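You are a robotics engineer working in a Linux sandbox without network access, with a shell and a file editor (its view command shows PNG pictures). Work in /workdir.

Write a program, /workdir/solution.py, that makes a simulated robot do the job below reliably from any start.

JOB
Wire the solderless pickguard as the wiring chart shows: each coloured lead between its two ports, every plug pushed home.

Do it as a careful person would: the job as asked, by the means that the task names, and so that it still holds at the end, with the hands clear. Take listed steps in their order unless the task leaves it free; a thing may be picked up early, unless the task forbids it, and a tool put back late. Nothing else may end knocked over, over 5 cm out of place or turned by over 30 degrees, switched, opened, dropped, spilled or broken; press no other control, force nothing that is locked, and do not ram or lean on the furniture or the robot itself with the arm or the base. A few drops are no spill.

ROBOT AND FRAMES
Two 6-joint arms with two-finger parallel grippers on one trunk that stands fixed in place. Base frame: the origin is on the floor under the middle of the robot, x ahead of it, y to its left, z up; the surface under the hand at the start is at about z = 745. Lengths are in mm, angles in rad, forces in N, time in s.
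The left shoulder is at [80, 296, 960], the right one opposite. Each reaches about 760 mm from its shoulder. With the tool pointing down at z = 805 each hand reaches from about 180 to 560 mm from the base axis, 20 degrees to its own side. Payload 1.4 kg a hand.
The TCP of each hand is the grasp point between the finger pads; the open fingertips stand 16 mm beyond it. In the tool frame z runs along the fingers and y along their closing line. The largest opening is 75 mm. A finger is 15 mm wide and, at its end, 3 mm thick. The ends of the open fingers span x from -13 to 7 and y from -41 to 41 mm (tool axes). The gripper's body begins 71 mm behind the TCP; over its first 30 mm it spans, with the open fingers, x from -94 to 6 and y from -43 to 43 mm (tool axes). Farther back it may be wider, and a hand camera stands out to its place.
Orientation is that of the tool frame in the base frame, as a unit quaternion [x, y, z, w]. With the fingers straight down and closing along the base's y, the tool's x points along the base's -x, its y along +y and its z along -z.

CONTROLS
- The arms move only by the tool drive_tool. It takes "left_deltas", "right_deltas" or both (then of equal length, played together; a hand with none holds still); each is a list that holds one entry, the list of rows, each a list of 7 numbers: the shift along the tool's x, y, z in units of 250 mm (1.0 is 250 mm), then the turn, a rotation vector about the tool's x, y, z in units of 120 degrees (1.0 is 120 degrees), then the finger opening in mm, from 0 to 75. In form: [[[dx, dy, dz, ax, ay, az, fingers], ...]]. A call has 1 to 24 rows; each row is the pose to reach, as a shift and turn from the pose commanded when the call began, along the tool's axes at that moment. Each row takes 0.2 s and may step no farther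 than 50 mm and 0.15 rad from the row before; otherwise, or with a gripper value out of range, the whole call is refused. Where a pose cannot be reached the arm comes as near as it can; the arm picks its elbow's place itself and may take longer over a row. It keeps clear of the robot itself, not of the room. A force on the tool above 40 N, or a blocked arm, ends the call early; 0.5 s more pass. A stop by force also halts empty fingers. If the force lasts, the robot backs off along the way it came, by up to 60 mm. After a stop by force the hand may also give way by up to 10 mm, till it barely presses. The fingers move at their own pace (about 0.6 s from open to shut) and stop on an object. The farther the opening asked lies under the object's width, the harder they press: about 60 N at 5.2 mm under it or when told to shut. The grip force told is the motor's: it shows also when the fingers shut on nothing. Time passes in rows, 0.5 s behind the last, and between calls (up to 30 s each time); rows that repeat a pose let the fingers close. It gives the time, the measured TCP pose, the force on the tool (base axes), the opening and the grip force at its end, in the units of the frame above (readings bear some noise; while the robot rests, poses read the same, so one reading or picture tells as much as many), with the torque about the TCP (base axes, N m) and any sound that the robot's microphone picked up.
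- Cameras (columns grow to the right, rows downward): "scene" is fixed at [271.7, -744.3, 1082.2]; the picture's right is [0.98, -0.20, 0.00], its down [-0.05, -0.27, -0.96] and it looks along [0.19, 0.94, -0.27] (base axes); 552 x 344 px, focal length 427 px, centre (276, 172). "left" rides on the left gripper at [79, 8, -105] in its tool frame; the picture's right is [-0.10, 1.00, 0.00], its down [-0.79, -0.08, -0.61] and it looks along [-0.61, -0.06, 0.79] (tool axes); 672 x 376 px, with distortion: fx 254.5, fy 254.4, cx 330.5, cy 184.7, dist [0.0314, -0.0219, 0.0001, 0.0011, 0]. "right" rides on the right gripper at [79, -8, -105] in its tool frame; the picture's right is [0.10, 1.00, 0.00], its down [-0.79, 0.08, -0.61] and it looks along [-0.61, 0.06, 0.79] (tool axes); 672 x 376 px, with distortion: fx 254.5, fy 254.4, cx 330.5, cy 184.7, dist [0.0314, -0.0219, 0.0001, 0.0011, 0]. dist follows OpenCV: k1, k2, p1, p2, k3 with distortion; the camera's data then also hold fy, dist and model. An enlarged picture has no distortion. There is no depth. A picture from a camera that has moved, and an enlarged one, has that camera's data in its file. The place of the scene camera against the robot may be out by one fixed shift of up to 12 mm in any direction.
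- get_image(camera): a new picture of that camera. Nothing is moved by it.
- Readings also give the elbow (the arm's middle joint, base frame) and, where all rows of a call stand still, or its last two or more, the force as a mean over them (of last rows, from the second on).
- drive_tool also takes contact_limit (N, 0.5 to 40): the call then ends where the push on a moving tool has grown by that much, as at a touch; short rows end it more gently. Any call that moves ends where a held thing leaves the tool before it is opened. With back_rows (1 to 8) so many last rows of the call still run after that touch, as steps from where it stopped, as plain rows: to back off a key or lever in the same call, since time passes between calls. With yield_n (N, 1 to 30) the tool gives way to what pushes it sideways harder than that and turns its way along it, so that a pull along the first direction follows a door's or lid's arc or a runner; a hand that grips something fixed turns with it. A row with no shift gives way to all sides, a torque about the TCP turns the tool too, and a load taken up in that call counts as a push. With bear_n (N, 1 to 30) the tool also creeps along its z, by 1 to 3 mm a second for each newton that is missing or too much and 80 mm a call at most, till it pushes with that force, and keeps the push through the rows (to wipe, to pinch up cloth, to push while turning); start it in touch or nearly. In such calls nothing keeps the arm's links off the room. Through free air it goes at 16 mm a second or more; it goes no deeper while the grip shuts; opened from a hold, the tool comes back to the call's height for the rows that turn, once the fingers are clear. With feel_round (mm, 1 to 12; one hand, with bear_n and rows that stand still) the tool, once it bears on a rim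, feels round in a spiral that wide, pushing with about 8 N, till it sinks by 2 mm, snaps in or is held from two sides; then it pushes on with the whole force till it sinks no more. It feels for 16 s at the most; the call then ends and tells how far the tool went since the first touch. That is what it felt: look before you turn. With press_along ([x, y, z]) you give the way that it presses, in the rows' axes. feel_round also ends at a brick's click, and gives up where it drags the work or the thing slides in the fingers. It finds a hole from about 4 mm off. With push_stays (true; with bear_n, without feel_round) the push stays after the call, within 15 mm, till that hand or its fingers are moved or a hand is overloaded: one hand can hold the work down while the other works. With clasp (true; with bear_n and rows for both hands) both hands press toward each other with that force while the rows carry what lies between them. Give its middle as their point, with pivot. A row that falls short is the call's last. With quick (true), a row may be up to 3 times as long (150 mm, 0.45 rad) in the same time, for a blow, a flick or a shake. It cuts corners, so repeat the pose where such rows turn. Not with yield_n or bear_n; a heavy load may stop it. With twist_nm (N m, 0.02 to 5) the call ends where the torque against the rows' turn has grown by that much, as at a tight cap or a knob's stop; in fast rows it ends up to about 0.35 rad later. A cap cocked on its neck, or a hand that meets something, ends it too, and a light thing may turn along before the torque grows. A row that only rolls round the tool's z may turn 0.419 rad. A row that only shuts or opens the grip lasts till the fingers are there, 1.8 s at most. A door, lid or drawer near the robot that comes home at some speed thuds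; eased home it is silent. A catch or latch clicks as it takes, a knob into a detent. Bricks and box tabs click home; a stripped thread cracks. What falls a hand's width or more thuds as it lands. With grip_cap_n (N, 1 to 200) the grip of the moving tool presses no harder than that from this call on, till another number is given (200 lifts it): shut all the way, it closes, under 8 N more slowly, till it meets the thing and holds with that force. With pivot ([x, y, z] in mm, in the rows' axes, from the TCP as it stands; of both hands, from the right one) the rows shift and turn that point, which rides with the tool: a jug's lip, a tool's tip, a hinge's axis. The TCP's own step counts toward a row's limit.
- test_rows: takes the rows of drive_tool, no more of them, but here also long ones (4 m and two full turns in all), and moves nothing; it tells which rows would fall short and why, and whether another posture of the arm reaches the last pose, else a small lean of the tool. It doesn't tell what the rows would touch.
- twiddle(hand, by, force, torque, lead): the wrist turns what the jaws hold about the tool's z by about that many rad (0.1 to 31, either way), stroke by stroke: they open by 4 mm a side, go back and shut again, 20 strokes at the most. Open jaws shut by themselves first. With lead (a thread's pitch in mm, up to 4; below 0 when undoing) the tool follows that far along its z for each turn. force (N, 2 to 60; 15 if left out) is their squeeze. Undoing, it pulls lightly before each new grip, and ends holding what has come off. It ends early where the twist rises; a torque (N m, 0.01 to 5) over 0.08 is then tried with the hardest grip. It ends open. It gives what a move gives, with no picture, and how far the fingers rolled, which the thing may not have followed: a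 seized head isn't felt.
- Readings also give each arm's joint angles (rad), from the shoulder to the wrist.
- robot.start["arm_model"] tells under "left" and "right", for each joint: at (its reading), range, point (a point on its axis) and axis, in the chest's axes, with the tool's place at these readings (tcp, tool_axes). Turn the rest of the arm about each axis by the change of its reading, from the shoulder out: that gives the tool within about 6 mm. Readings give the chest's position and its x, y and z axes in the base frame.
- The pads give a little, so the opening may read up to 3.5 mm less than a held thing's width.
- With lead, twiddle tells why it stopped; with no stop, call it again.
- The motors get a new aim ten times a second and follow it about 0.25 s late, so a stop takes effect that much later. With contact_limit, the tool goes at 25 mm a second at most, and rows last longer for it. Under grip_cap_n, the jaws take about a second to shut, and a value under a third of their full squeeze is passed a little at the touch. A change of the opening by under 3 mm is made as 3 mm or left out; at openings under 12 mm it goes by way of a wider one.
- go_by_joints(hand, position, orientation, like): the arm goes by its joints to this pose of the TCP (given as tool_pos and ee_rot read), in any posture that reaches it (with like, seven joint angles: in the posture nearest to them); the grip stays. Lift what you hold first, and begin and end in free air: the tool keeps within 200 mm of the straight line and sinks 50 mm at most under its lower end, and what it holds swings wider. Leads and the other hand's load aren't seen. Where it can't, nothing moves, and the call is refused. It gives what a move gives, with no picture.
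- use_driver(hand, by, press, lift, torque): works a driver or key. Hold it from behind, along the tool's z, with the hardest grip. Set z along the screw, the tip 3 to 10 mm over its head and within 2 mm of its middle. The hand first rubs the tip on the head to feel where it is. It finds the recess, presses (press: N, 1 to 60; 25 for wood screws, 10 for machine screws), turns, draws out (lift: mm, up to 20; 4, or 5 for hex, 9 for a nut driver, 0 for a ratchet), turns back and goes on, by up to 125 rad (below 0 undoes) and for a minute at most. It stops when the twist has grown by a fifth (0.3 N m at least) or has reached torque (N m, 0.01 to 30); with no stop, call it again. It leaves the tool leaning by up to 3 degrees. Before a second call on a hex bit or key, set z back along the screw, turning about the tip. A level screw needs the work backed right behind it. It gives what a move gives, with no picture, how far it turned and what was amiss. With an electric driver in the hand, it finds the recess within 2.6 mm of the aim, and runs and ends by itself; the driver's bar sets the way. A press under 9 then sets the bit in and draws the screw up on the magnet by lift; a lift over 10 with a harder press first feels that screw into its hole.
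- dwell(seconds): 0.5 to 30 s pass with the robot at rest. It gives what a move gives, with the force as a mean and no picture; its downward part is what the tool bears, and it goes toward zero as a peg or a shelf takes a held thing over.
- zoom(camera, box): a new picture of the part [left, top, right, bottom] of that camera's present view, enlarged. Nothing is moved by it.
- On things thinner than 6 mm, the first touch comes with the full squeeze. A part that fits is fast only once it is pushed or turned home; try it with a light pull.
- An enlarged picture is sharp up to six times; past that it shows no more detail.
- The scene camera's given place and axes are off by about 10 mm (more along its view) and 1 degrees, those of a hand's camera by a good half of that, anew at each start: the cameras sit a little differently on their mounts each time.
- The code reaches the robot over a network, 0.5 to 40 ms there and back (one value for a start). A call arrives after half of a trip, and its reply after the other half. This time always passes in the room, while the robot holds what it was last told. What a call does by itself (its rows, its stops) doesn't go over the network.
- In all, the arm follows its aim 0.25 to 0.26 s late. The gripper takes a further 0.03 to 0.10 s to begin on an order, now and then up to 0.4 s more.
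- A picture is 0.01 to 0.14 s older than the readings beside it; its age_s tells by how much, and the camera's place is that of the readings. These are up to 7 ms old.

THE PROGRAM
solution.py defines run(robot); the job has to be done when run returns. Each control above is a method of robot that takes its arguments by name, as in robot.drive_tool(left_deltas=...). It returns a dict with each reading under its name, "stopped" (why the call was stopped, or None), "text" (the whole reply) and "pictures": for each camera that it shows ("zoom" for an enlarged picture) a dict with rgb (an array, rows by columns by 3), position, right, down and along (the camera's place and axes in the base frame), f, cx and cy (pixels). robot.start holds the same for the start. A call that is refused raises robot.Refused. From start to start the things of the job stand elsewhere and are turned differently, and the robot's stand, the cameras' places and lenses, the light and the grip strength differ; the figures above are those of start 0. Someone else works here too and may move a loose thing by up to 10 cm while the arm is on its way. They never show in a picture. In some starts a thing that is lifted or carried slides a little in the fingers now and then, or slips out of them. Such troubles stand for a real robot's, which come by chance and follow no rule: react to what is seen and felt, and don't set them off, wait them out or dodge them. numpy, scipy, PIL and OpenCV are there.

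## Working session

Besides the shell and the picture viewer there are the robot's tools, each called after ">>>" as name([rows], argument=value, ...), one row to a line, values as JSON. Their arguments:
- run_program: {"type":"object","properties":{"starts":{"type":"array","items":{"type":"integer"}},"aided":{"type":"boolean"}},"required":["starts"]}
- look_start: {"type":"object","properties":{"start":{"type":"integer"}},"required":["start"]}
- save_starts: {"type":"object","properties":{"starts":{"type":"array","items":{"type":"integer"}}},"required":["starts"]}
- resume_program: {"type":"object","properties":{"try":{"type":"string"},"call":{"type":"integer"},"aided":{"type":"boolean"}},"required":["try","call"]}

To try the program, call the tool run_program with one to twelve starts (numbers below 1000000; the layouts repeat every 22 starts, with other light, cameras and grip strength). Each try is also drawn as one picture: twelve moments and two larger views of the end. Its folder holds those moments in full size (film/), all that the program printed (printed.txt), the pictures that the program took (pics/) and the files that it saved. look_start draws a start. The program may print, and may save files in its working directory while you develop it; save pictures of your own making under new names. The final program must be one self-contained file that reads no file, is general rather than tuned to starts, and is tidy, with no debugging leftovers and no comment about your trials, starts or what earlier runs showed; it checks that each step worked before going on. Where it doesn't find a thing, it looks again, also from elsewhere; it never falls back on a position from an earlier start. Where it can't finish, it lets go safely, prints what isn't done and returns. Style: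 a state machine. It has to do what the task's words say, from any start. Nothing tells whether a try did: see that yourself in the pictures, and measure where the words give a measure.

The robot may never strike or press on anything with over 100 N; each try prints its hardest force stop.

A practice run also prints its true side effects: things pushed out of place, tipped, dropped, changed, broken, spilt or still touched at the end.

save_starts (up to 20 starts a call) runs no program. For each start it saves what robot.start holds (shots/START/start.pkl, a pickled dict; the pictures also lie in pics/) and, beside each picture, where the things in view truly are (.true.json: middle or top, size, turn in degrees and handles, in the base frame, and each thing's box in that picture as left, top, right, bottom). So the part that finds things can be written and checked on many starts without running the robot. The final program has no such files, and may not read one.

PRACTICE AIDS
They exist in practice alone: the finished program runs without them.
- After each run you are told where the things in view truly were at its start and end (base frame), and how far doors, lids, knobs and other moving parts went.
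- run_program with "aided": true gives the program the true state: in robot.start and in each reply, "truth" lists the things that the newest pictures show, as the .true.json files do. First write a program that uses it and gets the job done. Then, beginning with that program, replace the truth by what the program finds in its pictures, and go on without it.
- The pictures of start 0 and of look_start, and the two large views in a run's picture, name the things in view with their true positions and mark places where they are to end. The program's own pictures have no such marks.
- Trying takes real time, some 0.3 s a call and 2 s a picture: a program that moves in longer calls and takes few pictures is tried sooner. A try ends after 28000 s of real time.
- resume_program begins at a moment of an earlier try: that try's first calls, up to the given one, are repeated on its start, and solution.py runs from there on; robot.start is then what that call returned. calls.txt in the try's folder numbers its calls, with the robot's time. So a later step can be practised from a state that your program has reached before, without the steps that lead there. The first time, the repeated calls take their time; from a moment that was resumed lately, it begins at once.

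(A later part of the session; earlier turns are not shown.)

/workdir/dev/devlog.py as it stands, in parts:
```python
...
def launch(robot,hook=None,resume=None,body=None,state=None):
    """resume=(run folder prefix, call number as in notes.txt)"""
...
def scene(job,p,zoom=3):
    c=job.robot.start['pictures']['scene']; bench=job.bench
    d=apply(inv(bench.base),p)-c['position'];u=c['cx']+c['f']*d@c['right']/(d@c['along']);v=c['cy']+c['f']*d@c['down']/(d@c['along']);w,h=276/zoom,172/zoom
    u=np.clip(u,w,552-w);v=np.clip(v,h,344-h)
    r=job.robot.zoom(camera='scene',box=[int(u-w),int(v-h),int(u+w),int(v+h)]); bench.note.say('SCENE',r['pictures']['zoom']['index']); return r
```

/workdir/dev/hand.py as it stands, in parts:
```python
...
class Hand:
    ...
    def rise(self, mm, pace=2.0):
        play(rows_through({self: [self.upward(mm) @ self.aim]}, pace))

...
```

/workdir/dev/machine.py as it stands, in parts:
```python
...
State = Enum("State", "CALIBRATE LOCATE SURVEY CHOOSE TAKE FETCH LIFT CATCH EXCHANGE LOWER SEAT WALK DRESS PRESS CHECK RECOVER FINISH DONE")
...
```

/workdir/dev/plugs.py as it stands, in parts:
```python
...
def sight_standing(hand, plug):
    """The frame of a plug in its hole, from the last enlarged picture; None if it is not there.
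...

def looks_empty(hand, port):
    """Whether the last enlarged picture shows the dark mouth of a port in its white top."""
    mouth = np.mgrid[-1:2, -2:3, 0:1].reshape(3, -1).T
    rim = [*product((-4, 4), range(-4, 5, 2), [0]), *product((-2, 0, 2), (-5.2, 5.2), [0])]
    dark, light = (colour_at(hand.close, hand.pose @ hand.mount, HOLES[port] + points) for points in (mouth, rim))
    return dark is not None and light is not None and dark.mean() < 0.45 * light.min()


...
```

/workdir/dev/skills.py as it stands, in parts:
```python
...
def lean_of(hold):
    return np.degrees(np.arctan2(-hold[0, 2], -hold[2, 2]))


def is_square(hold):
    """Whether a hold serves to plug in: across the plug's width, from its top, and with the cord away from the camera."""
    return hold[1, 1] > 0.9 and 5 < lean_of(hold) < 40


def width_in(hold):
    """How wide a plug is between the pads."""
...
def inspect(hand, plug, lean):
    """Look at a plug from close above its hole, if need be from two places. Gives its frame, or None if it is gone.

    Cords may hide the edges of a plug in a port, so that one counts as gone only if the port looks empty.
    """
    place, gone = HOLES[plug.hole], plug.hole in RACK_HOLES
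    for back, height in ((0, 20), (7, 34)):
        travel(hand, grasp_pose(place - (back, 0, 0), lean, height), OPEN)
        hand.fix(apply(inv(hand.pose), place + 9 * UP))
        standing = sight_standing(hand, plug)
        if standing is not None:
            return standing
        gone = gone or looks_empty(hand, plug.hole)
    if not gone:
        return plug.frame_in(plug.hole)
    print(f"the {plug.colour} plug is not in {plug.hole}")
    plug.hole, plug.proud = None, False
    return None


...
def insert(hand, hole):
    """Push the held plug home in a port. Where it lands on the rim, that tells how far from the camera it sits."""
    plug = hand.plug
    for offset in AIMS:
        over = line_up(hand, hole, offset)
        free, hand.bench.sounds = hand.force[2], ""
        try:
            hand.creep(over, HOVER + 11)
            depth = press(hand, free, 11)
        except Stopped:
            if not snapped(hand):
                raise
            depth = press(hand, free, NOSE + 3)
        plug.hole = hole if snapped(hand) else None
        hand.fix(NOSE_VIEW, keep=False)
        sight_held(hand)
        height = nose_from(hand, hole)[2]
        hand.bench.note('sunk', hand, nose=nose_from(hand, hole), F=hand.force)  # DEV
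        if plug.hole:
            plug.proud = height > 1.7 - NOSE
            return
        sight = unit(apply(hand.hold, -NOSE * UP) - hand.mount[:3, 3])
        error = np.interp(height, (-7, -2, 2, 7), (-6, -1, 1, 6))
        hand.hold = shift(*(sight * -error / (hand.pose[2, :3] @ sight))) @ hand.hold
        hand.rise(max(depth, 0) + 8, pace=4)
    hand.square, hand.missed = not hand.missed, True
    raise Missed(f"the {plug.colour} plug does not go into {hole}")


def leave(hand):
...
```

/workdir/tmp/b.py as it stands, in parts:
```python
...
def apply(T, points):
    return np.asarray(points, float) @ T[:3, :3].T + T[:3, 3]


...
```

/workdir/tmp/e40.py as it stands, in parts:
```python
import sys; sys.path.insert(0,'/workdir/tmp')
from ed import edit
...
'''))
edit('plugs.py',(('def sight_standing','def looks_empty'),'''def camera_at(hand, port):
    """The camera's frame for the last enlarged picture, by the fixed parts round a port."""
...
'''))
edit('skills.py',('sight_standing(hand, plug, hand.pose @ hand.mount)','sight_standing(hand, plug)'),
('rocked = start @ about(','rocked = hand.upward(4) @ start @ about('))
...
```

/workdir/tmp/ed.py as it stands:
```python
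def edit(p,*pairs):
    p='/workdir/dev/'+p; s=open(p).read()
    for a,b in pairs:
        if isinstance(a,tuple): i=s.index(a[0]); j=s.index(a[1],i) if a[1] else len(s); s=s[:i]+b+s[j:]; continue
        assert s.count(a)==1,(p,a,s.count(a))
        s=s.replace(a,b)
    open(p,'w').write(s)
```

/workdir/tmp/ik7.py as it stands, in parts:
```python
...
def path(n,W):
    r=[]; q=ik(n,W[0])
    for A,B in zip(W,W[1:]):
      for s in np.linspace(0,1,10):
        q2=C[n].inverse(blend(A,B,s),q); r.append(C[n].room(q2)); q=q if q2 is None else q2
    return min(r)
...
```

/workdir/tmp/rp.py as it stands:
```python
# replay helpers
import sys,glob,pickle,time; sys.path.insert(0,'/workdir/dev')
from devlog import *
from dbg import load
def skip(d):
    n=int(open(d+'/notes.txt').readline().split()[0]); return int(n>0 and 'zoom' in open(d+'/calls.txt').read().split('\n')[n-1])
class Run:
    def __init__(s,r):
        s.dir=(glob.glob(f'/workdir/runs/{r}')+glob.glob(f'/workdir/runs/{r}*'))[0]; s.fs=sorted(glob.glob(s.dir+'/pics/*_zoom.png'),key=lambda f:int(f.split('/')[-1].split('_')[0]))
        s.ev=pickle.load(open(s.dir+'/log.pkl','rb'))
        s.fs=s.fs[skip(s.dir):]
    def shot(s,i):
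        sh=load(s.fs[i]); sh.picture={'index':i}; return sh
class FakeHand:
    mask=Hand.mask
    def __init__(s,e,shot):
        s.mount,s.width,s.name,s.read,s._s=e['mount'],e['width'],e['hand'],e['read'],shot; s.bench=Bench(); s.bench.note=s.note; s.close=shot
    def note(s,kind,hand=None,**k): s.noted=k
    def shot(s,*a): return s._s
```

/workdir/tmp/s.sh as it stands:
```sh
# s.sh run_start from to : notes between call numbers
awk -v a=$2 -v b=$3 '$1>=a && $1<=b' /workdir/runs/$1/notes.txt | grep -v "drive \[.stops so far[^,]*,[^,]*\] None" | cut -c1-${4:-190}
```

```bash
cd /workdir/tmp; cat > e1.py <<'E'
import sys; sys.path.insert(0,'/workdir/tmp')
from ed import edit
edit('plugs.py',
('''def looks_empty(hand, port):
    """Whether the last enlarged picture shows the dark mouth of a port in its white top."""''','''def looks_empty(hand, hole):
    """Whether the last enlarged picture shows the dark mouth of a hole in its lighter rim."""'''),
('HOLES[port] + points) for points in (mouth, rim))','HOLES[hole] + points) for points in (mouth, rim))'),
('dark.mean() < 0.45 * light.min()','dark.mean() < 0.45 * light.mean()'))
edit('skills.py',
('''        standing = sight_standing(hand, plug)
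        if standing is not None:
            return standing
        gone = gone or looks_empty(hand, plug.hole)
''','''        if looks_empty(hand, plug.hole):
            gone = True
        elif (standing := sight_standing(hand, plug)) is not None:
            return standing
'''),
('''    """Whether a hold serves to plug in: across the plug's width, from its top, and with the cord away from the camera."""
    return hold[1, 1] > 0.9 and 5 < lean_of(hold) < 40''','''    """Whether a hold serves to plug in: across the plug's width, from its top, and with the cord away from the camera.

    The fingertips must also end short of the plug's nose.
    """
    return hold[1, 1] > 0.9 and 5 < lean_of(hold) < 40 and hold[2, 3] > 15.5'''),
('''        hand.rise(max(depth, 0) + 8, pace=4)
    hand.square, hand.missed = not hand.missed, True
''','''        hand.rise(max(depth, 0) + 8, pace=4)
        if not is_square(hand.hold):
            break
    hand.square, hand.missed = is_square(hand.hold) and not hand.missed, True
'''))
E
python e1.py; python --version; cat > q3.py <<'E'
import os
from rp import *
zs=[]
for run in ['036','038','039','041']:
    for d in sorted(glob.glob(f'/workdir/runs/{run}_start*')):
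        if not os.path.exists(d+'/log.pkl'): continue
        R=Run(os.path.basename(d))
        for a,b in zip(R.ev,R.ev[1:]):
            if a['kind']=='held' and b['kind']=='sunk' and '387' not in d: zs.append((a['hold'][2,3],lean_of(a['hold']),b['nose'][2],os.path.basename(d),a['n']))
zs.sort(); 
for z in zs[:8]+zs[-4:]: print(np.round(z[:3],1),z[3:])
print(len(zs), min(z[1] for z in zs), max(z[1] for z in zs))
E
python q3.py
```

```text
Python 3.13.15
[ 9.  15.7  1.7] ('036_start72', 452)
[ 9.3 15.2 -0.5] ('036_start72', 437)
[ 9.3 15.7  1.5] ('036_start72', 478)
[ 9.4 16.2  1.3] ('036_start72', 501)
[ 9.7 14.7 -0.7] ('036_start72', 424)
[ 9.9 13.7  1.4] ('036_start72', 380)
[10.  15.2 -1.2] ('036_start72', 467)
[10.1 15.2 -1.3] ('036_start72', 513)
[22.1 13.1 -8.3] ('041_start336', 713)
[22.2 12.8 -7.4] ('039_start277', 551)
[22.3 19.5 -7.4] ('041_start336', 345)
[22.5 13.1 -8. ] ('039_start277', 265)
994 6.734094695647402 32.15699887065879
```

```bash
cd /workdir/tmp; sed -i "s/and '387' not in d/and '387' not in d and '036_start72' not in d/" q3.py; python q3.py; ./s.sh 036_start72 350 385 170; grep -n "=====" ../runs/038_start233/notes.txt | tail -12
```

```text
[16.1 32.2 -4.9] ('036_start79', 1057)
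[16.1 32.2 -5.2] ('036_start79', 1089)
[16.1 32.2 -5.3] ('036_start79', 1099)
[16.1 31.7 -5.2] ('036_start79', 1046)
[16.1 31.7 -5.5] ('036_start79', 1079)
[16.2 31.2 -5.4] ('036_start79', 1035)
[16.2 31.2 -5.4] ('036_start79', 1068)
[16.2 30.7 -5. ] ('036_start79', 1024)
[22.1 13.1 -8.3] ('041_start336', 713)
[22.2 12.8 -7.4] ('039_start277', 551)
[22.3 19.5 -7.4] ('041_start336', 345)
[22.5 13.1 -8. ] ('039_start277', 265)
944 7.665968901525942 32.15699887065879
352 t420.4 ===== SEAT white ['NECK', 'SELECTOR B'] real 934 cpu 26
353 t420.4 r   fix [-32.31  42.52  92.87] jump [-0.3   0.27 -0.5 ] 0.1 deg share 0.84 1452 [130] w 10.8
353 t420.4 r      carry tilt=10 stops=7 of=7
356 t428.2 r   fix [-29.96  42.37  85.01] jump [ 0.45 -0.18  1.16] 0.3 deg share 0.83 1419 [131] w 10.8
359 t430.3 r   fix [-32.14  42.91  78.5 ] jump [-0.31  0.36 -0.64] 0.2 deg share 0.80 1537 [132, 133] w 10.8
359 t430.3 r     held [ 8.64 -0.44 10.92] lean 13.7 a -0.1 t -0.5 score 2.93 [133]
359 t430.3 r      line miss=[-0.9  -0.63  1.73] F=[ 0.5 -0.1  0.8]
360 t432.8 r      line miss=[0.36 0.84 4.95]
361 t434.9 r      line miss=[ 0.58 -0.39  3.05]
365 t442.1 r      push depth=23 force=24.8 snapped=False
366 t444.0 r      rocked force=24.7 snapped=False
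369 t445.7 r   fix [-31.59  42.83  74.92] jump [ 0.74 -0.85  0.61] 0.1 deg share 0.79 1482 [134, 135] w 10.8
369 t445.7 r     held [ 8.49 -0.44 10.88] lean 13.2 a -0.1 t -0.5 score 2.89 [135]
369 t445.7 r      sunk nose=[-0.45 -0.36 -1.69] F=[1.6 2.2 6.3]
373 t449.1 r   fix [-30.29  43.76  79.47] jump [-0.29  0.64 -0.09] 0.1 deg share 0.80 1510 [136, 137] w 10.8
373 t449.1 r     held [ 9.26 -0.5   9.98] lean 13.7 a 0.2 t 0.5 score 3.07 [137]
373 t449.1 r      line miss=[-0.03  0.33  3.51] F=[0.1 0.4 0. ]
376 t455.6 r      push depth=19 force=25.0 snapped=False
377 t457.4 r      rocked force=25.5 snapped=False
380 t458.7 r   fix [-29.69  43.05  77.25] jump [ 1.71 -1.34  1.11] 0.3 deg share 0.79 1489 [138, 139] w 10.8
380 t458.7 r     held [ 9.17 -0.5   9.93] lean 13.7 a -0.1 t 0.0 score 3.13 [139]
380 t458.7 r      sunk nose=[ 0.64 -0.19  1.37] F=[-2.7 -3.8  6.8]
384 t462.4 r   fix [-32.    44.42  76.99] jump [-1.76  1.2  -1.62] 0.3 deg share 0.80 1499 [140, 141] w 10.8
384 t462.4 r     held [ 8.89 -0.45 10.69] lean 14.7 a -0.0 t 1.0 score 3.17 [141]
384 t462.4 r      line miss=[-1.12  0.91  0.37] F=[1.7 1.6 2.5]
409:564 t881.0 ===== SEAT green ['VOLUME TONE', 'TREBLE IN'] real 1598 cpu 175
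423:580 t901.8 ===== CHOOSE green ['VOLUME TONE', 'TREBLE IN'] real 1631 cpu 176
424:580 t901.8 ===== TAKE blue ['SELECTOR OUT', 'VOLUME IN'] real 1631 cpu 176
431:592 t913.0 ===== LIFT blue ['SELECTOR OUT', 'VOLUME IN'] real 1646 cpu 177
432:594 t918.7 ===== CATCH blue ['SELECTOR OUT', 'VOLUME IN'] real 1653 cpu 177
438:606 t945.8 ===== LOWER blue ['SELECTOR OUT', 'VOLUME IN'] real 1701 cpu 186
442:611 t950.8 ===== SEAT blue ['SELECTOR OUT', 'VOLUME IN'] real 1715 cpu 187
463:634 t978.7 ===== SEAT blue ['SELECTOR OUT', 'VOLUME IN'] real 1760 cpu 188
477:652 t1003.3 ===== CHOOSE blue ['SELECTOR OUT', 'VOLUME IN'] real 1796 cpu 189
478:652 t1003.3 ===== CHECK None ['SELECTOR OUT', 'VOLUME IN'] real 1796 cpu 189
502:683 t1020.9 ===== CHOOSE None ['SELECTOR OUT', 'VOLUME IN'] real 1826 cpu 192
503:683 t1020.9 ===== FINISH None ['SELECTOR OUT', 'VOLUME IN'] real 1826 cpu 192
```

```bash
cd /workdir/tmp; cat > q3.py <<'E'
import os
from rp import *
zs=[]
for run in ['036','038','039','041']:
    for d in sorted(glob.glob(f'/workdir/runs/{run}_start*')):
        if not os.path.exists(d+'/log.pkl'): continue
        R=Run(os.path.basename(d))
        for a,b in zip(R.ev,R.ev[1:]):
            if a['kind']=='held' and b['kind']=='sunk': zs.append((apply(inv(a['hold']),(0,0,16))[2],a['hold'][0,3],a['hold'][2,3],lean_of(a['hold']),b['nose'][2],os.path.basename(d),a['n']))
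zs.sort(); 
for z in [z for z in zs if -3<z[0]<3.7 and z[4]<-3]: print(np.round(z[:5],1),z[5:])
E
python q3.py
```

```text
[-0.2  6.9 13.  21.9 -4. ] ('041_start387', 565)
[-0.2  7.4 12.6 22.9 -3.5] ('041_start387', 584)
[-0.1  7.  13.  22.9 -3.9] ('041_start387', 692)
[ 0.1  6.5 13.5 22.4 -4.3] ('041_start387', 655)
[ 1.1  6.1 14.6 23.4 -5.1] ('041_start387', 528)
[ 1.4  1.1 17.1 22.6 -3.6] ('038_start217', 75)
[ 1.7  2.6 17.3  7.2 -3.9] ('036_start72', 102)
[ 1.7  1.1 17.5 10.3 -6. ] ('036_start80', 649)
[ 1.7  2.7 17.4  7.2 -4.4] ('036_start72', 155)
[ 1.7  2.8 17.4  7.7 -3.6] ('036_start72', 200)
[ 1.8  2.8 17.4  7.2 -4.3] ('036_start72', 143)
[ 1.8  2.8 17.5  6.7 -3.9] ('036_start72', 89)
[ 1.8  2.9 17.5  7.2 -4.4] ('036_start72', 131)
[ 1.8  2.9 17.5  7.2 -4. ] ('036_start72', 168)
[ 1.8  2.9 17.5  7.2 -4.4] ('036_start72', 184)
[ 1.9  3.  17.6  7.2 -4.4] ('036_start72', 115)
[ 1.9  3.  17.5  7.7 -3.7] ('036_start72', 224)
[ 1.9  3.  17.5  7.7 -3.9] ('036_start72', 240)
[ 2.2  3.9 16.2 30.2 -4.9] ('036_start79', 1013)
[ 2.2  4.  16.2 30.7 -5. ] ('036_start79', 1024)
[ 2.2  4.  16.2 31.2 -5.4] ('036_start79', 1035)
[ 2.2  4.  16.2 31.2 -5.4] ('036_start79', 1068)
[ 2.3  4.1 16.1 31.7 -5.2] ('036_start79', 1046)
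[ 2.3  4.1 16.1 31.7 -5.5] ('036_start79', 1079)
[ 2.3  4.2 16.1 32.2 -4.9] ('036_start79', 1057)
[ 2.3  4.2 16.1 32.2 -5.2] ('036_start79', 1089)
[ 2.3  4.2 16.1 32.2 -5.3] ('036_start79', 1099)
[ 2.4  0.6 18.3 11.6 -7.7] ('038_start212', 397)
[ 3.   0.9 18.9 10.7 -6.9] ('036_start79', 145)
[ 3.   0.2 19.  11.5 -7.1] ('041_start343', 534)
[ 3.   1.3 18.8 11.8 -7.3] ('039_start224', 415)
[ 3.1  0.9 19.  10.3 -6.8] ('041_start409', 277)
[ 3.2  1.5 18.9 12.1 -7.8] ('039_start229', 260)
[ 3.2  2.6 18.6 14.9 -7.5] ('036_start71', 787)
[ 3.2  1.2 19.  12.9 -7. ] ('039_start277', 202)
[ 3.2  0.7 19.1 12.1 -8. ] ('041_start351', 100)
[ 3.2  1.5 19.  12.4 -8. ] ('038_start201', 512)
[ 3.4  0.4 19.4  9.  -7.3] ('036_start87', 539)
[ 3.4  2.1 19.1 11.6 -7.2] ('039_start237', 425)
[ 3.4  1.4 19.2 12.1 -8. ] ('039_start230', 214)
[ 3.5  3.3 18.4 21.3 -7.4] ('041_start365', 528)
[ 3.5  2.8 18.9 12.1 -7.3] ('041_start331', 176)
[ 3.5  0.9 19.4 11.7 -7.9] ('041_start334', 590)
[ 3.5  1.  19.4 11.1 -7.2] ('041_start334', 793)
[ 3.5  1.8 19.2 11.5 -7.5] ('038_start217', 295)
[ 3.5  2.  19.2 11.4 -7.9] ('039_start225', 426)
[ 3.5  2.7 19.  11.5 -7.4] ('038_start202', 533)
[ 3.5  2.  19.2 10.7 -7.3] ('041_start349', 153)
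[ 3.5  1.3 19.4 11.9 -8.1] ('036_start85', 249)
[ 3.6  1.6 19.3 11.7 -7.8] ('039_start225', 333)
[ 3.6  2.7 19.1 11.7 -7.2] ('039_start321', 551)
[ 3.6  1.7 19.3 10.1 -7.1] ('041_start336', 418)
[ 3.6  2.9 19.1 11.5 -6.9] ('039_start224', 820)
[ 3.6  1.5 19.4 10.4 -7.3] ('039_start237', 236)
[ 3.6  1.4 19.4 12.4 -7.6] ('038_start199', 620)
[ 3.6  1.9 19.3 11.3 -7.3] ('038_start202', 305)
[ 3.6  2.1 19.3 10.9 -7.4] ('041_start334', 457)
[ 3.6  2.  19.3 12.4 -7.2] ('036_start72', 802)
[ 3.6  2.  19.3 11.1 -6.3] ('038_start233', 199)
[ 3.7  2.8 19.2 11.  -7.1] ('041_start358', 164)
[ 3.7  2.1 19.3 12.1 -7.3] ('036_start87', 809)
```

```bash
cd /workdir/tmp; cat > e1.py <<'E'
import sys; sys.path.insert(0,'/workdir/tmp')
from ed import edit
edit('skills.py',
('''    """Whether a hold serves to plug in: across the plug's width, from its top, and with the cord away from the camera.

    The fingertips must also end short of the plug's nose.
    """
    return hold[1, 1] > 0.9 and 5 < lean_of(hold) < 40 and hold[2, 3] > 15.5''','''    """Whether a hold serves to plug in: across the plug's width, from its top, and with the cord away from the camera."""
    return hold[1, 1] > 0.9 and 5 < lean_of(hold) < 40


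def is_deep(hold):
    """Whether the fingertips meet a port before the plug is home in it."""
    return apply(inv(hold), (0, 0, 16))[2] < 2.8'''),
('''        if not is_square(hand.hold):
            break
    hand.square, hand.missed = is_square(hand.hold) and not hand.missed, True
''','''    hand.square, hand.missed = not hand.missed, True
'''),
('''        if plug.hole:
            plug.proud = height > 1.7 - NOSE
            return
''','''        if plug.hole or height < -3.3 and is_deep(hand.hold):
            plug.hole, plug.proud = hole, height > 1.7 - NOSE or not plug.hole
            return
'''),
('''    """Push the held plug home in a port. Where it lands on the rim, that tells how far from the camera it sits."""''',
'''    """Push the held plug home in a port. Where it lands on the rim, that tells how far from the camera it sits.

    One that sits too deep between the fingers is left half in, to be pressed with a new hold.
    """'''))
E
python e1.py; sed -n '/^def insert/,/^def leave/p' ../dev/skills.py; grep -n "CHECK" ../runs/038_start233/notes.txt; sed -n 652,653p ../runs/038_start233/calls.txt; grep -n "=====" ../runs/041_start387/notes.txt | sed -n 30,60p
```

```text
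def insert(hand, hole):
    """Push the held plug home in a port. Where it lands on the rim, that tells how far from the camera it sits.

    One that sits too deep between the fingers is left half in, to be pressed with a new hold.
    """
    plug = hand.plug
    for offset in AIMS:
        over = line_up(hand, hole, offset)
        free, hand.bench.sounds = hand.force[2], ""
        try:
            hand.creep(over, HOVER + 11)
            depth = press(hand, free, 11)
        except Stopped:
            if not snapped(hand):
                raise
            depth = press(hand, free, NOSE + 3)
        plug.hole = hole if snapped(hand) else None
        hand.fix(NOSE_VIEW, keep=False)
        sight_held(hand)
        height = nose_from(hand, hole)[2]
        hand.bench.note('sunk', hand, nose=nose_from(hand, hole), F=hand.force)  # DEV
        if plug.hole or height < -3.3 and is_deep(hand.hold):
            plug.hole, plug.proud = hole, height > 1.7 - NOSE or not plug.hole
            return
        sight = unit(apply(hand.hold, -NOSE * UP) - hand.mount[:3, 3])
        error = np.interp(height, (-7, -2, 2, 7), (-6, -1, 1, 6))
        hand.hold = shift(*(sight * -error / (hand.pose[2, :3] @ sight))) @ hand.hold
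        hand.rise(max(depth, 0) + 8, pace=4)
    hand.square, hand.missed = not hand.missed, True
    raise Missed(f"the {plug.colour} plug does not go into {hole}")


def leave(hand):
155:201 t284.4 ===== CHECK orange ['SELECTOR B', 'BRIDGE'] real 547 cpu 46
478:652 t1003.3 ===== CHECK None ['SELECTOR OUT', 'VOLUME IN'] real 1796 cpu 189
652 1003.3 s drive_tool
653 1006.8 s drive_tool
172:220 t302.9 ===== CATCH orange ['TREBLE OUT', 'BASS'] real 467 cpu 48
178:231 t328.4 ===== LOWER orange ['TREBLE OUT', 'BASS'] real 503 cpu 59
183:237 t337.0 ===== SEAT orange ['TREBLE OUT', 'BASS'] real 518 cpu 60
196:252 t355.9 ===== SEAT orange ['TREBLE OUT', 'BASS'] real 541 cpu 61
218:277 t389.3 ===== CHOOSE orange ['TREBLE OUT', 'BASS'] real 581 cpu 63
219:277 t389.3 ===== TAKE black ['BATTERY', 'JACK 9V'] real 581 cpu 63
226:288 t397.8 ===== LIFT black ['BATTERY', 'JACK 9V'] real 593 cpu 64
227:290 t403.8 ===== CATCH black ['BATTERY', 'JACK 9V'] real 599 cpu 64
233:301 t430.3 ===== LOWER black ['BATTERY', 'JACK 9V'] real 643 cpu 75
238:307 t438.8 ===== SEAT black ['BATTERY', 'JACK 9V'] real 664 cpu 76
252:329 t464.8 ===== SEAT black ['BATTERY', 'JACK 9V'] real 706 cpu 77
266:346 t489.1 ===== CHOOSE black ['BATTERY', 'JACK 9V'] real 745 cpu 77
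267:346 t489.1 ===== TAKE purple ['VOLUME OUT', 'JACK SIG'] real 745 cpu 78
277:362 t501.8 ===== LIFT purple ['VOLUME OUT', 'JACK SIG'] real 768 cpu 79
278:364 t507.5 ===== CATCH purple ['VOLUME OUT', 'JACK SIG'] real 778 cpu 79
289:383 t559.4 ===== LOWER purple ['VOLUME OUT', 'JACK SIG'] real 881 cpu 98
294:390 t571.3 ===== SEAT purple ['VOLUME OUT', 'JACK SIG'] real 912 cpu 99
307:405 t589.5 ===== SEAT purple ['VOLUME OUT', 'JACK SIG'] real 952 cpu 99
390:509 t713.2 ===== RECOVER purple ['VOLUME OUT', 'JACK SIG'] real 1166 cpu 105
391:513 t717.7 ===== SEAT purple ['VOLUME OUT', 'TREBLE IN'] real 1171 cpu 105
467:599 t828.6 ===== RECOVER purple ['VOLUME OUT', 'TREBLE IN'] real 1336 cpu 110
468:603 t833.3 ===== SEAT purple ['VOLUME OUT', 'TREBLE IN'] real 1341 cpu 110
548:694 t946.6 ===== RECOVER purple ['VOLUME OUT', 'TREBLE IN'] real 1575 cpu 115
549:701 t956.7 ===== CHOOSE purple ['VOLUME OUT', 'TREBLE IN'] real 1587 cpu 115
550:701 t956.7 ===== TAKE purple ['VOLUME IN', 'VOLUME OUT'] real 1587 cpu 115
558:712 t966.4 ===== LIFT purple ['VOLUME IN', 'VOLUME OUT'] real 1604 cpu 116
559:714 t970.9 ===== CATCH purple ['VOLUME IN', 'VOLUME OUT'] real 1613 cpu 116
563:721 t994.6 ===== CATCH purple ['VOLUME IN', 'VOLUME OUT'] real 1653 cpu 121
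570:735 t1036.1 ===== EXCHANGE purple ['VOLUME IN', 'VOLUME OUT'] real 1732 cpu 134
587:757 t1068.8 ===== CATCH purple ['VOLUME IN', 'VOLUME OUT'] real 1795 cpu 134
591:764 t1090.2 ===== CATCH purple ['VOLUME IN', 'VOLUME OUT'] real 1828 cpu 140
```

```bash
cd /workdir; cat > solution.py <<'E'
import sys; sys.path.insert(0,'/workdir/dev')
from devlog import *
def hook(kind,job,state):
    if kind=='trouble':
        scene(job,(0,0,200),1.0)
        if sum(job.setbacks.values())>=6: raise StopIteration
    if kind=='state' and state is State.TAKE and job.colour=='green': raise StopIteration
def run(robot): launch(robot,hook,resume=('038_start233',652) if robot.start['t']>900 else ('041_start387',513))
E
sed -n 513,514p runs/041_start387/calls.txt
```

```text
513 717.7 s drive_tool
514 717.7 s zoom
```

>>> resume_program(try="038_start233", call=652)

```text
start 233: the program ran to its end; ended at 1112 s after 141 calls; force stops 0; side effects: none; picture: runs/042_start233/film.png
truly, at the start (base frame, mm): white lead middle [370.0, 326.0, 759.0]; white plug middle [290.0, 326.0, 758.0], turned 0.0 degrees; white plug middle [450.0, 326.0, 758.0], turned 180.0 degrees; yellow lead middle [370.0, 250.0, 759.0]; yellow plug middle [290.0, 250.0, 758.0], turned 0.0 degrees; yellow plug middle [450.0, 250.0, 758.0], turned 180.0 degrees; red lead middle [370.0, 364.0, 759.0]; red plug middle [290.0, 364.0, 758.0], turned 0.0 degrees; red plug middle [450.0, 364.0, 758.0], turned 180.0 degrees; blue lead middle [370.0, 288.0, 759.0]; blue plug middle [290.0, 288.0, 758.0], turned 0.0 degrees; blue plug middle [450.0, 288.0, 758.0], turned 180.0 degrees; green lead middle [370.0, -236.0, 759.0]; green plug middle [290.0, -236.0, 758.0], turned 0.0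 degrees; green plug middle [450.0, -236.0, 758.0], turned 180.0 degrees; orange lead middle [370.0, -160.0, 759.0]
truly, at the end (base frame, mm): white lead middle [390.0, 156.0, 796.0]; white plug middle [333.0, 144.0, 801.0], turned 1.0 degrees; white plug middle [390.0, 135.0, 801.0], turned 2.0 degrees; yellow lead middle [395.0, 112.0, 810.0]; yellow plug middle [333.0, 116.0, 801.0], turned 1.0 degrees; yellow plug middle [390.0, 77.0, 801.0], turned 1.0 degrees; red lead middle [395.0, 64.0, 807.0]; red plug middle [333.0, 88.0, 801.0], turned 0.0 degrees; red plug middle [390.0, 19.0, 801.0], turned 1.0 degrees; blue lead middle [370.0, 24.0, 798.0]; blue plug middle [333.0, 60.0, 801.0], turned 0.0 degrees; blue plug middle [350.0, 21.0, 801.0], turned 1.0 degrees; green lead middle [343.0, -27.0, 791.0]; green plug middle [313.0, -36.0, 801.0], turned 1.0 degrees; green plug middle [317.0, 7.0, 801.0], turned 1.0 degrees; orange lead middle [322.0, -86.0, 793.0]
All leads are wired and pushed home.
```

>>> resume_program(try="041_start387", call=513)

```text
start 387: the program ran to its end; ended at 1214 s after 389 calls; force stops 1, the hardest at 40 N; side effects: none; picture: runs/043_start387/film.png
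truly, at the start (base frame, mm): white lead middle [370.0, 326.0, 759.0]; white plug middle [290.0, 326.0, 758.0], turned 0.0 degrees; white plug middle [450.0, 326.0, 758.0], turned 180.0 degrees; yellow lead middle [370.0, 250.0, 759.0]; yellow plug middle [290.0, 250.0, 758.0], turned 0.0 degrees; yellow plug middle [450.0, 250.0, 758.0], turned 180.0 degrees; red lead middle [370.0, 364.0, 759.0]; red plug middle [290.0, 364.0, 758.0], turned 0.0 degrees; red plug middle [450.0, 364.0, 758.0], turned 180.0 degrees; blue lead middle [370.0, 288.0, 759.0]; blue plug middle [290.0, 288.0, 758.0], turned 0.0 degrees; blue plug middle [450.0, 288.0, 758.0], turned 180.0 degrees; green lead middle [370.0, -236.0, 759.0]; green plug middle [290.0, -236.0, 758.0], turned 0.0 degrees; green plug middle [450.0, -236.0, 758.0], turned 180.0 degrees; orange lead middle [370.0, -160.0, 759.0]
truly, at the end (base frame, mm): white lead middle [390.0, 156.0, 795.0]; white plug middle [333.0, 144.0, 801.0], turned 1.0 degrees; white plug middle [390.0, 135.0, 801.0], turned 1.0 degrees; yellow lead middle [395.0, 111.0, 809.0]; yellow plug middle [333.0, 116.0, 801.0], turned 1.0 degrees; yellow plug middle [390.0, 77.0, 801.0], turned 1.0 degrees; red lead middle [395.0, 64.0, 807.0]; red plug middle [333.0, 88.0, 801.0], turned 1.0 degrees; red plug middle [390.0, 19.0, 801.0], turned 1.0 degrees; blue lead middle [370.0, 288.0, 759.0]; blue plug middle [290.0, 288.0, 758.0], turned 0.0 degrees; blue plug middle [450.0, 288.0, 758.0], turned 180.0 degrees; green lead middle [370.0, -236.0, 759.0]; green plug middle [290.0, -236.0, 758.0], turned 0.0 degrees; green plug middle [450.0, -236.0, 758.0], turned 180.0 degrees; orange lead middle [322.0, -86.0, 794.0]
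SEAT: the purple plug does not go into JACK SIG
SEAT: the purple plug does not go into JACK SIG
```

```bash
cd /workdir/tmp; ./s.sh 042_start233 650 900 170 | grep -v "  fix \[" | grep -v "line miss" | grep -v "share 0.[5-9].*\]$" ; ./s.sh 042_start233 650 900 170 | grep "purple', 1"
```

```text
652 t1003.3 start 10:21:50
652 t1003.3 ===== CALIBRATE None ['SELECTOR OUT', 'VOLUME IN'] real 0 cpu 0
652 t1003.3 ===== CHECK None ['SELECTOR OUT', 'VOLUME IN'] real 0 cpu 0
676 t1017.1 r     standing ('green', 1, 'VOLUME TONE') [-53.   -38.06  57.27] up [ 0.01 -0.13] yaw 0 share 0.44 179 [17]
683 t1020.2 ===== CHOOSE None ['SELECTOR OUT', 'VOLUME IN'] real 36 cpu 2
683 t1020.2 ===== PRESS purple ['SELECTOR OUT', 'VOLUME IN'] real 36 cpu 2
692 t1028.5 r      push depth=19.0 force=18.2 snapped=False
695 t1031.8 ===== CHOOSE purple ['SELECTOR OUT', 'VOLUME IN'] real 57 cpu 3
695 t1031.8 ===== CHECK None ['SELECTOR OUT', 'VOLUME IN'] real 57 cpu 3
719 t1044.7 r     standing ('green', 1, 'VOLUME TONE') [-52.99 -38.03  57.33] up [-0.24 -0.47] yaw 0 share 0.45 179 [43]
726 t1047.8 ===== CHOOSE None ['SELECTOR OUT', 'VOLUME IN'] real 92 cpu 5
726 t1047.8 ===== PRESS purple ['SELECTOR OUT', 'VOLUME IN'] real 92 cpu 5
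733 t1054.8 r drive ['heard: pop'] None F [-0.1  0.6  0.2] w 10.8
735 t1054.8 r     held [ 2.82  0.   20.88] lean 13.4 a 0.2 t 1.5 score 3.03 [53]
735 t1054.8 ===== SEAT purple ['SELECTOR OUT', 'JACK SIG'] real 109 cpu 6
736 t1054.8 r      carry tilt=0 stops=7 of=7
742 t1066.7 r     held [ 2.89  0.   20.86] lean 13.9 a -0.0 t 0.5 score 3.02 [57]
745 t1075.3 r drive ['heard: snap'] None F [-1.4 -1.5 12.9] w 10.8
746 t1076.5 r      push depth=15.0 force=18.2 snapped=True
749 t1077.2 r     held [ 3.04  0.   20.89] lean 14.4 a 0.1 t 0.5 score 2.95 [59]
749 t1077.2 r      sunk nose=[-0.93  0.39 -5.28] F=[-1.5 -1.6 15.7]
751 t1080.0 ===== CHOOSE purple ['SELECTOR OUT', 'JACK SIG'] real 168 cpu 6
751 t1080.0 ===== PRESS purple ['SELECTOR OUT', 'JACK SIG'] real 168 cpu 6
760 t1088.2 r      push depth=19.0 force=18.0 snapped=True
763 t1091.8 ===== CHOOSE purple ['SELECTOR OUT', 'JACK SIG'] real 188 cpu 7
763 t1091.8 ===== CHECK None ['SELECTOR OUT', 'JACK SIG'] real 188 cpu 7
787 t1104.7 r     standing ('green', 1, 'VOLUME TONE') [-52.96 -38.    57.28] up [-0.23 -0.59] yaw 0 share 0.40 179 [80]
789 t1104.7 ===== CHOOSE None ['SELECTOR OUT', 'JACK SIG'] real 218 cpu 9
789 t1104.7 ===== FINISH None ['SELECTOR OUT', 'JACK SIG'] real 218 cpu 9
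793 t1112.0 END real 225 cpu 9
677 t1017.1 r     standing ('purple', 1, 'JACK SIG') [  21.95 -105.8    58.93] up [ 0.   -1.29] yaw 1 share 0.79 179 [18]
678 t1017.1 r     standing ('purple', 1, 'VOLUME OUT') [-19.95 -51.98  56.75] up [-0.45 -0.46] yaw 0 share 0.66 179 [19]
683 t1020.2 r     standing ('purple', 1, 'JACK SIG') [  21.9  -106.09   59.23] up [ 0.71 -1.32] yaw 1 share 0.73 179 [22]
686 t1021.2 r     standing ('purple', 1, 'JACK SIG') [  21.89 -106.08   59.18] up [ 0.84 -1.27] yaw 1 share 0.70 179 [24]
720 t1044.7 r     standing ('purple', 1, 'JACK SIG') [  22.15 -105.74   58.75] up [-0.06 -0.07] yaw 2 share 0.77 179 [44]
721 t1044.7 r     standing ('purple', 1, 'VOLUME OUT') [-20.06 -52.09  56.8 ] up [-0.23 -0.04] yaw 0 share 0.69 179 [45]
726 t1047.8 r     standing ('purple', 1, 'JACK SIG') [  21.74 -106.14   59.82] up [ 0.31 -0.15] yaw 2 share 0.66 179 [48]
729 t1048.8 r     standing ('purple', 1, 'JACK SIG') [  21.77 -106.14   59.68] up [ 0.48 -0.06] yaw 2 share 0.64 179 [50]
754 t1080.8 r     standing ('purple', 1, 'JACK SIG') [  22.05 -105.85   60.67] up [0.4  0.65] yaw 0 share 0.53 179 [61]
788 t1104.7 r     standing ('purple', 1, 'JACK SIG') [  21.99 -105.75   57.32] up [ 0.03 -0.1 ] yaw 0 share 0.77 162 [81]
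789 t1104.7 r     standing ('purple', 1, 'VOLUME OUT') [-20.1  -52.08  56.88] up [-0.24 -0.08] yaw 0 share 0.67 179 [82]
```

```bash
cd /workdir/tmp; ./s.sh 043_start387 510 950 150 | grep -v "  fix \[" | grep -v "line miss" | grep -v -E "rocked|carry"
```

```text
513 t717.7 start 10:47:51
513 t717.7 ===== CALIBRATE purple ['VOLUME OUT', 'TREBLE IN'] real 0 cpu 0
513 t717.7 ===== SEAT purple ['VOLUME OUT', 'TREBLE IN'] real 0 cpu 0
520 t729.2 r     held [ 5.35 -0.18 14.78] lean 18.9 a 1.2 t 5.0 score 2.59 [3]
525 t739.7 r      push depth=16.2 force=25.7 snapped=False
529 t743.1 r     held [ 5.98 -0.18 14.62] lean 22.9 a 0.1 t 4.0 score 2.95 [5]
529 t743.1 r      sunk nose=[ 0.52 -0.14 -5.13] F=[-1.3 -0.4 -2. ]
531 t746.0 ===== CHOOSE purple ['VOLUME OUT', 'TREBLE IN'] real 50 cpu 1
531 t746.0 ===== WALK purple ['VOLUME OUT', 'TREBLE IN'] real 50 cpu 1
534 t747.2 r     standing ('purple', 1, 'TREBLE IN') [-57.02 -81.15  60.96] up [0.26 0.05] yaw 0 share 0.70 162 [7]
542 t755.2 r     held [ 2.93  0.   22.  ] lean 13.8 a 0.6 t 2.0 score 3.34 [10]
542 t755.2 ===== SEAT purple ['VOLUME OUT', 'JACK SIG'] real 70 cpu 2
549 t767.7 r     held [ 3.08  0.   22.04] lean 14.3 a 0.1 t 0.5 score 2.89 [14]
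553 t777.3 r      push depth=14.6 force=24.9 snapped=False
557 t780.6 r     held [ 3.    0.   21.98] lean 14.3 a -0.1 t 0.0 score 3.10 [16]
557 t780.6 r      sunk nose=[ 3.14 -6.45  0.49] F=[-1.4 -2.1  6.1]
561 t783.9 r     held [ 2.98  0.01 22.32] lean 14.8 a 0.1 t 0.5 score 2.79 [18]
563 t789.3 r      push depth=14.47 force=25.3 snapped=False
567 t792.7 r     held [ 3.41  0.01 22.2 ] lean 17.8 a -0.0 t 3.0 score 3.14 [20]
567 t792.7 r      sunk nose=[-0.19 -5.54 -0.22] F=[-0.4 -1.   7.3]
571 t796.1 r     held [ 2.87  0.01 21.92] lean 15.8 a -0.4 t -2.0 score 3.14 [22]
573 t801.3 r      push depth=13.0 force=23.3 snapped=False
577 t804.3 r     held [ 2.81  0.01 22.02] lean 14.8 a 0.1 t -1.0 score 2.71 [24]
577 t804.3 r      sunk nose=[2.76 4.08 0.1 ] F=[-1.7  0.2  4.4]
581 t807.7 r     held [ 2.92  0.01 22.04] lean 15.8 a -0.0 t 1.0 score 3.31 [26]
583 t813.0 r      push depth=13.13 force=26.2 snapped=False
587 t816.3 r     held [ 2.77  0.01 22.08] lean 14.8 a -0.0 t -1.0 score 3.04 [28]
587 t816.3 r      sunk nose=[ 3.42 -5.07  0.05] F=[0.1 0.2 2.6]
591 t819.6 r     held [ 2.76  0.01 22.11] lean 14.8 a -0.0 t 0.0 score 3.20 [30]
593 t824.7 r      push depth=13.0 force=23.3 snapped=False
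597 t828.0 r     held [ 2.76  0.01 22.11] lean 14.8 a -0.0 t 0.0 score 2.95 [32]
597 t828.0 r      sunk nose=[ 0.49  3.35 -0.09] F=[-1.8 -0.4  3.6]
601 t831.3 r     held [ 2.79  0.01 22.06] lean 14.8 a -0.0 t 0.0 score 3.30 [34]
604 t837.1 r      push depth=15.0 force=27.3 snapped=False
608 t840.4 r     held [ 2.71  0.01 22.  ] lean 14.8 a -0.1 t 0.0 score 2.75 [36]
608 t840.4 r      sunk nose=[ 0.7   2.26 -0.01] F=[ 0.4 -0.6  2.7]
612 t843.7 r     held [ 2.79  0.01 22.05] lean 14.8 a 0.1 t 0.0 score 3.22 [38]
614 t849.0 r      push depth=14.13 force=24.7 snapped=False
618 t852.1 r     held [ 2.79  0.01 22.05] lean 14.8 a -0.0 t 0.0 score 2.59 [40]
618 t852.1 r      sunk nose=[2.84 2.33 0.  ] F=[ 0.  -0.5  2.4]
622 t855.4 r     held [ 2.86  0.01 22.03] lean 15.3 a -0.0 t 0.5 score 3.09 [42]
624 t861.0 r      push depth=15.0 force=24.9 snapped=False
628 t864.2 r     held [ 3.09  0.01 22.05] lean 16.3 a 0.1 t 1.0 score 3.01 [44]
628 t864.2 r      sunk nose=[ 4.53  3.39 -0.05] F=[-1.  -0.6  3.4]
632 t867.6 r     held [ 3.11  0.01 22.02] lean 16.3 a -0.0 t 0.0 score 3.28 [46]
634 t872.9 r      push depth=14.47 force=24.8 snapped=False
638 t875.9 r     held [ 2.95  0.01 21.98] lean 15.8 a -0.1 t -0.5 score 3.30 [48]
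638 t875.9 r      sunk nose=[-0.39 -1.31 -0.38] F=[-0.9 -0.8  6.6]
639 t877.3 !!!!! TROUBLE the purple plug does not go into JACK SIG
640 t877.3 SCENE 49
640 t877.3 ===== RECOVER purple ['VOLUME OUT', 'JACK SIG'] real 400 cpu 8
644 t881.6 ===== SEAT purple ['VOLUME OUT', 'TREBLE IN'] real 410 cpu 8
651 t893.0 r     held [ 3.02 -0.   21.76] lean 15.3 a -0.0 t -0.5 score 3.43 [53]
654 t901.5 r drive ['heard: snap'] None F [-0.5 -0.7 12. ] w 10.9
655 t902.6 r      push depth=15.0 force=20.0 snapped=True
658 t903.3 r     held [ 2.8  -0.   21.74] lean 14.3 a -0.1 t -1.0 score 2.77 [55]
658 t903.3 r      sunk nose=[-0.44  0.06 -6.51] F=[-1.7 -1.2 15. ]
660 t907.1 ===== CHOOSE purple ['VOLUME OUT', 'TREBLE IN'] real 481 cpu 9
660 t907.1 ===== WALK purple ['VOLUME OUT', 'TREBLE IN'] real 481 cpu 9
666 t914.0 l     standing ('purple', 1, 'TREBLE IN') [-56.93 -80.83  56.87] up [-0.38 -0.48] yaw 1 share 0.74 179 [58]
670 t919.7 l drive ['heard: pop'] None F [ 0.6 -0.3 -2.1] w 10.5
672 t919.7 l     held [ 3.72  0.   19.52] lean 11.4 a 0.3 t -0.5 score 3.53 [61]
672 t919.7 ===== SEAT purple ['JACK SIG', 'TREBLE IN'] real 504 cpu 10
679 t932.3 l     held [ 3.88  0.   19.56] lean 11.9 a 0.1 t 0.5 score 3.38 [65]
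685 t943.9 l      push depth=21.0 force=23.5 snapped=False
689 t947.0 l     held [ 4.18  0.   19.57] lean 13.4 a 0.1 t 1.5 score 3.23 [67]
689 t947.0 l      sunk nose=[ 0.18 -5.28 -0.69] F=[-3.4  2.8  8.3]
693 t950.7 l     held [ 4.1   0.02 19.09] lean 12.4 a -0.2 t -1.0 score 3.26 [69]
696 t956.9 l      push depth=19.0 force=23.2 snapped=False
700 t960.3 l     held [ 4.57  0.02 19.21] lean 13.9 a 0.3 t 1.5 score 3.28 [71]
700 t960.3 l      sunk nose=[ 0.06 -5.25 -0.44] F=[-1.1  0.4  8. ]
704 t964.0 l     held [ 4.25  0.03 18.84] lean 12.4 a -0.3 t -1.5 score 3.39 [73]
708 t971.4 l      push depth=21.27 force=23.5 snapped=False
712 t974.6 l     held [ 4.19  0.03 18.92] lean 11.4 a 0.1 t -1.0 score 2.82 [75]
712 t974.6 l      sunk nose=[ 0.86  2.89 -0.11] F=[-1.5  3.3 12.3]
716 t978.3 l     held [ 4.23  0.03 18.86] lean 11.4 a -0.0 t 0.0 score 3.40 [77]
721 t986.2 l      push depth=23.47 force=25.2 snapped=False
725 t989.7 l     held [ 4.23  0.03 18.86] lean 11.4 a -0.0 t 0.0 score 2.87 [79]
725 t989.7 l      sunk nose=[ 1.65  1.95 -0.06] F=[-1.8  0.9 11.8]
729 t993.4 l     held [ 4.25  0.04 18.82] lean 11.4 a -0.0 t 0.0 score 3.40 [81]
733 t1000.6 l      push depth=21.0 force=23.5 snapped=False
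737 t1003.7 l     held [ 4.25  0.04 18.82] lean 11.4 a -0.0 t 0.0 score 2.77 [83]
737 t1003.7 l      sunk nose=[ 0.46  2.98 -0.05] F=[-2.5  2.7 11. ]
741 t1007.4 l     held [ 4.27  0.04 18.79] lean 11.4 a -0.0 t 0.0 score 3.43 [85]
745 t1014.3 l      push depth=20.73 force=23.0 snapped=False
749 t1017.5 l     held [ 4.27  0.04 18.79] lean 11.4 a -0.0 t 0.0 score 3.10 [87]
749 t1017.5 l      sunk nose=[ 0.77 -5.59 -0.  ] F=[-1.1  1.  11.4]
753 t1021.3 l     held [ 4.27  0.04 18.79] lean 11.4 a -0.0 t 0.0 score 3.42 [89]
757 t1028.7 l      push depth=21.8 force=24.2 snapped=False
761 t1031.7 l     held [ 4.57  0.04 18.8 ] lean 12.9 a 0.1 t 1.5 score 3.12 [91]
761 t1031.7 l      sunk nose=[ 0.39 -5.37 -0.12] F=[ 0.3 -1.1 14.4]
765 t1035.4 l     held [ 4.3   0.04 18.65] lean 11.9 a -0.2 t -1.0 score 3.37 [93]
769 t1042.8 l      push depth=21.6 force=23.1 snapped=False
773 t1046.0 l     held [ 4.31  0.04 18.72] lean 11.4 a 0.1 t -0.5 score 2.83 [95]
773 t1046.0 l      sunk nose=[ 1.9   2.12 -0.01] F=[-1.6  3.2 13.7]
777 t1049.9 l     held [ 4.09  0.04 18.69] lean 10.4 a -0.1 t -1.0 score 2.94 [97]
780 t1052.3 l     held [ 4.31  0.04 18.72] lean 11.4 a 0.1 t 1.0 score 3.39 [99]
784 t1059.5 l      push depth=21.27 force=23.9 snapped=False
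788 t1062.5 l     held [ 4.53  0.04 18.67] lean 12.9 a -0.0 t 1.5 score 3.27 [101]
788 t1062.5 l      sunk nose=[-0.47 -5.6   0.01] F=[-2.   0.9 10.7]
789 t1064.3 !!!!! TROUBLE the purple plug does not go into JACK SIG
790 t1064.3 SCENE 102
790 t1064.3 ===== RECOVER purple ['JACK SIG', 'TREBLE IN'] real 899 cpu 15
794 t1068.6 ===== SEAT purple ['VOLUME IN', 'VOLUME OUT'] real 907 cpu 15
801 t1080.3 l     held [ 4.37  0.04 18.63] lean 12.4 a -0.1 t -0.5 score 3.40 [106]
804 t1089.0 l drive ['heard: snap'] None F [-0.3  0.1  9. ] w 10.5
806 t1091.0 l      push depth=19.0 force=21.9 snapped=True
809 t1092.0 l     held [ 4.38  0.04 18.71] lean 11.9 a 0.1 t -0.5 score 2.91 [108]
809 t1092.0 l      sunk nose=[-0.46  0.   -6.78] F=[-2.4  1.3  9.7]
811 t1095.5 ===== CHOOSE purple ['VOLUME IN', 'VOLUME OUT'] real 990 cpu 16
811 t1095.5 ===== WALK purple ['VOLUME IN', 'VOLUME OUT'] real 990 cpu 16
817 t1102.3 r     standing ('purple', 1, 'VOLUME OUT') [-20.09 -52.07  56.78] up [-0.64  0.33] yaw 1 share 0.77 179 [111]
823 t1110.1 r drive ['heard: pop'] None F [ 0.6  0.  -1.5] w 10.5
825 t1110.1 r     held [ 3.36  0.   18.91] lean 11.1 a -0.1 t -1.0 score 3.54 [115]
825 t1110.1 ===== SEAT purple ['VOLUME IN', 'JACK SIG'] real 1028 cpu 17
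832 t1121.5 r     held [ 3.44  0.   18.89] lean 11.6 a -0.0 t 0.5 score 3.40 [119]
835 t1130.1 r drive ['heard: snap'] None F [-1.1 -0.1  6.3] w 10.5
837 t1132.2 r      push depth=19.0 force=20.1 snapped=True
840 t1133.1 r     held [ 3.44  0.   18.89] lean 11.6 a -0.0 t 0.0 score 2.85 [121]
840 t1133.1 r      sunk nose=[ 0.13  0.14 -7.41] F=[-0.6 -0.5  9. ]
842 t1136.0 ===== CHOOSE purple ['VOLUME IN', 'JACK SIG'] real 1102 cpu 18
842 t1136.0 ===== WALK purple ['VOLUME IN', 'JACK SIG'] real 1102 cpu 18
848 t1142.8 l     standing ('purple', 1, 'VOLUME IN') [-20.03 -24.04  57.2 ] up [-0.74 -0.16] yaw -0 share 0.73 179 [124]
854 t1150.5 l drive ['heard: pop'] None F [-0.8 -0.1 -0.9] w 10.5
856 t1150.5 l     held [ 3.62  0.   18.53] lean 11.5 a -0.0 t -0.5 score 3.34 [128]
856 t1150.5 ===== SEAT purple ['VOLUME OUT', 'JACK SIG'] real 1130 cpu 19
863 t1160.3 l     held [ 3.63  0.   18.6 ] lean 11.0 a 0.1 t -0.5 score 3.47 [132]
866 t1168.8 l drive ['heard: snap'] None F [ 0.5 -1.1 10.2] w 10.5
868 t1170.8 l      push depth=19.0 force=20.0 snapped=True
871 t1171.8 l     held [ 3.7   0.   18.58] lean 11.5 a -0.0 t 0.5 score 3.14 [134]
871 t1171.8 l      sunk nose=[-0.21 -0.19 -6.99] F=[-2.   2.4  9.6]
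873 t1175.1 ===== DRESS purple ['VOLUME OUT', 'JACK SIG'] real 1193 cpu 20
879 t1182.0 r     standing ('purple', 1, 'JACK SIG') [  21.9  -105.95   56.63] up [-0.65  0.5 ] yaw 1 share 0.75 179 [137]
883 t1187.6 r drive ['heard: pop'] None F [ 0.7  0.2 -0.9] w 10.9
885 t1187.6 r     held [ 1.33  0.   19.08] lean 11.4 a -0.8 t -0.5 score 3.44 [140]
885 t1187.6 ===== SEAT purple ['VOLUME OUT', 'JACK SIG'] real 1219 cpu 21
892 t1199.6 r     held [ 1.33  0.   19.08] lean 11.4 a -0.0 t 0.0 score 3.33 [144]
895 t1208.0 r drive ['heard: snap'] None F [ 0.  -0.6  7.1] w 10.9
897 t1210.2 r      push depth=19.0 force=21.4 snapped=True
900 t1211.2 r     held [ 1.34  0.   19.15] lean 10.9 a 0.1 t -0.5 score 2.88 [146]
900 t1211.2 r      sunk nose=[ 0.36  0.13 -7.54] F=[-0.6  0.  10.1]
902 t1214.0 ===== CHOOSE purple ['VOLUME OUT', 'JACK SIG'] real 1288 cpu 22
902 t1214.0 ===== TAKE green ['VOLUME TONE', 'TREBLE IN'] real 1288 cpu 22
902 t1214.0 END real 1288 cpu 22
```

```bash
cd /workdir/tmp; GAMMA=.7 python mo.py 4 .75 0 043_start387:2,3,11,13,14,49,62,64,65,118,119,143 042_start233:22,50,53,56,57,59,61,81
```

```text
(no output)
```

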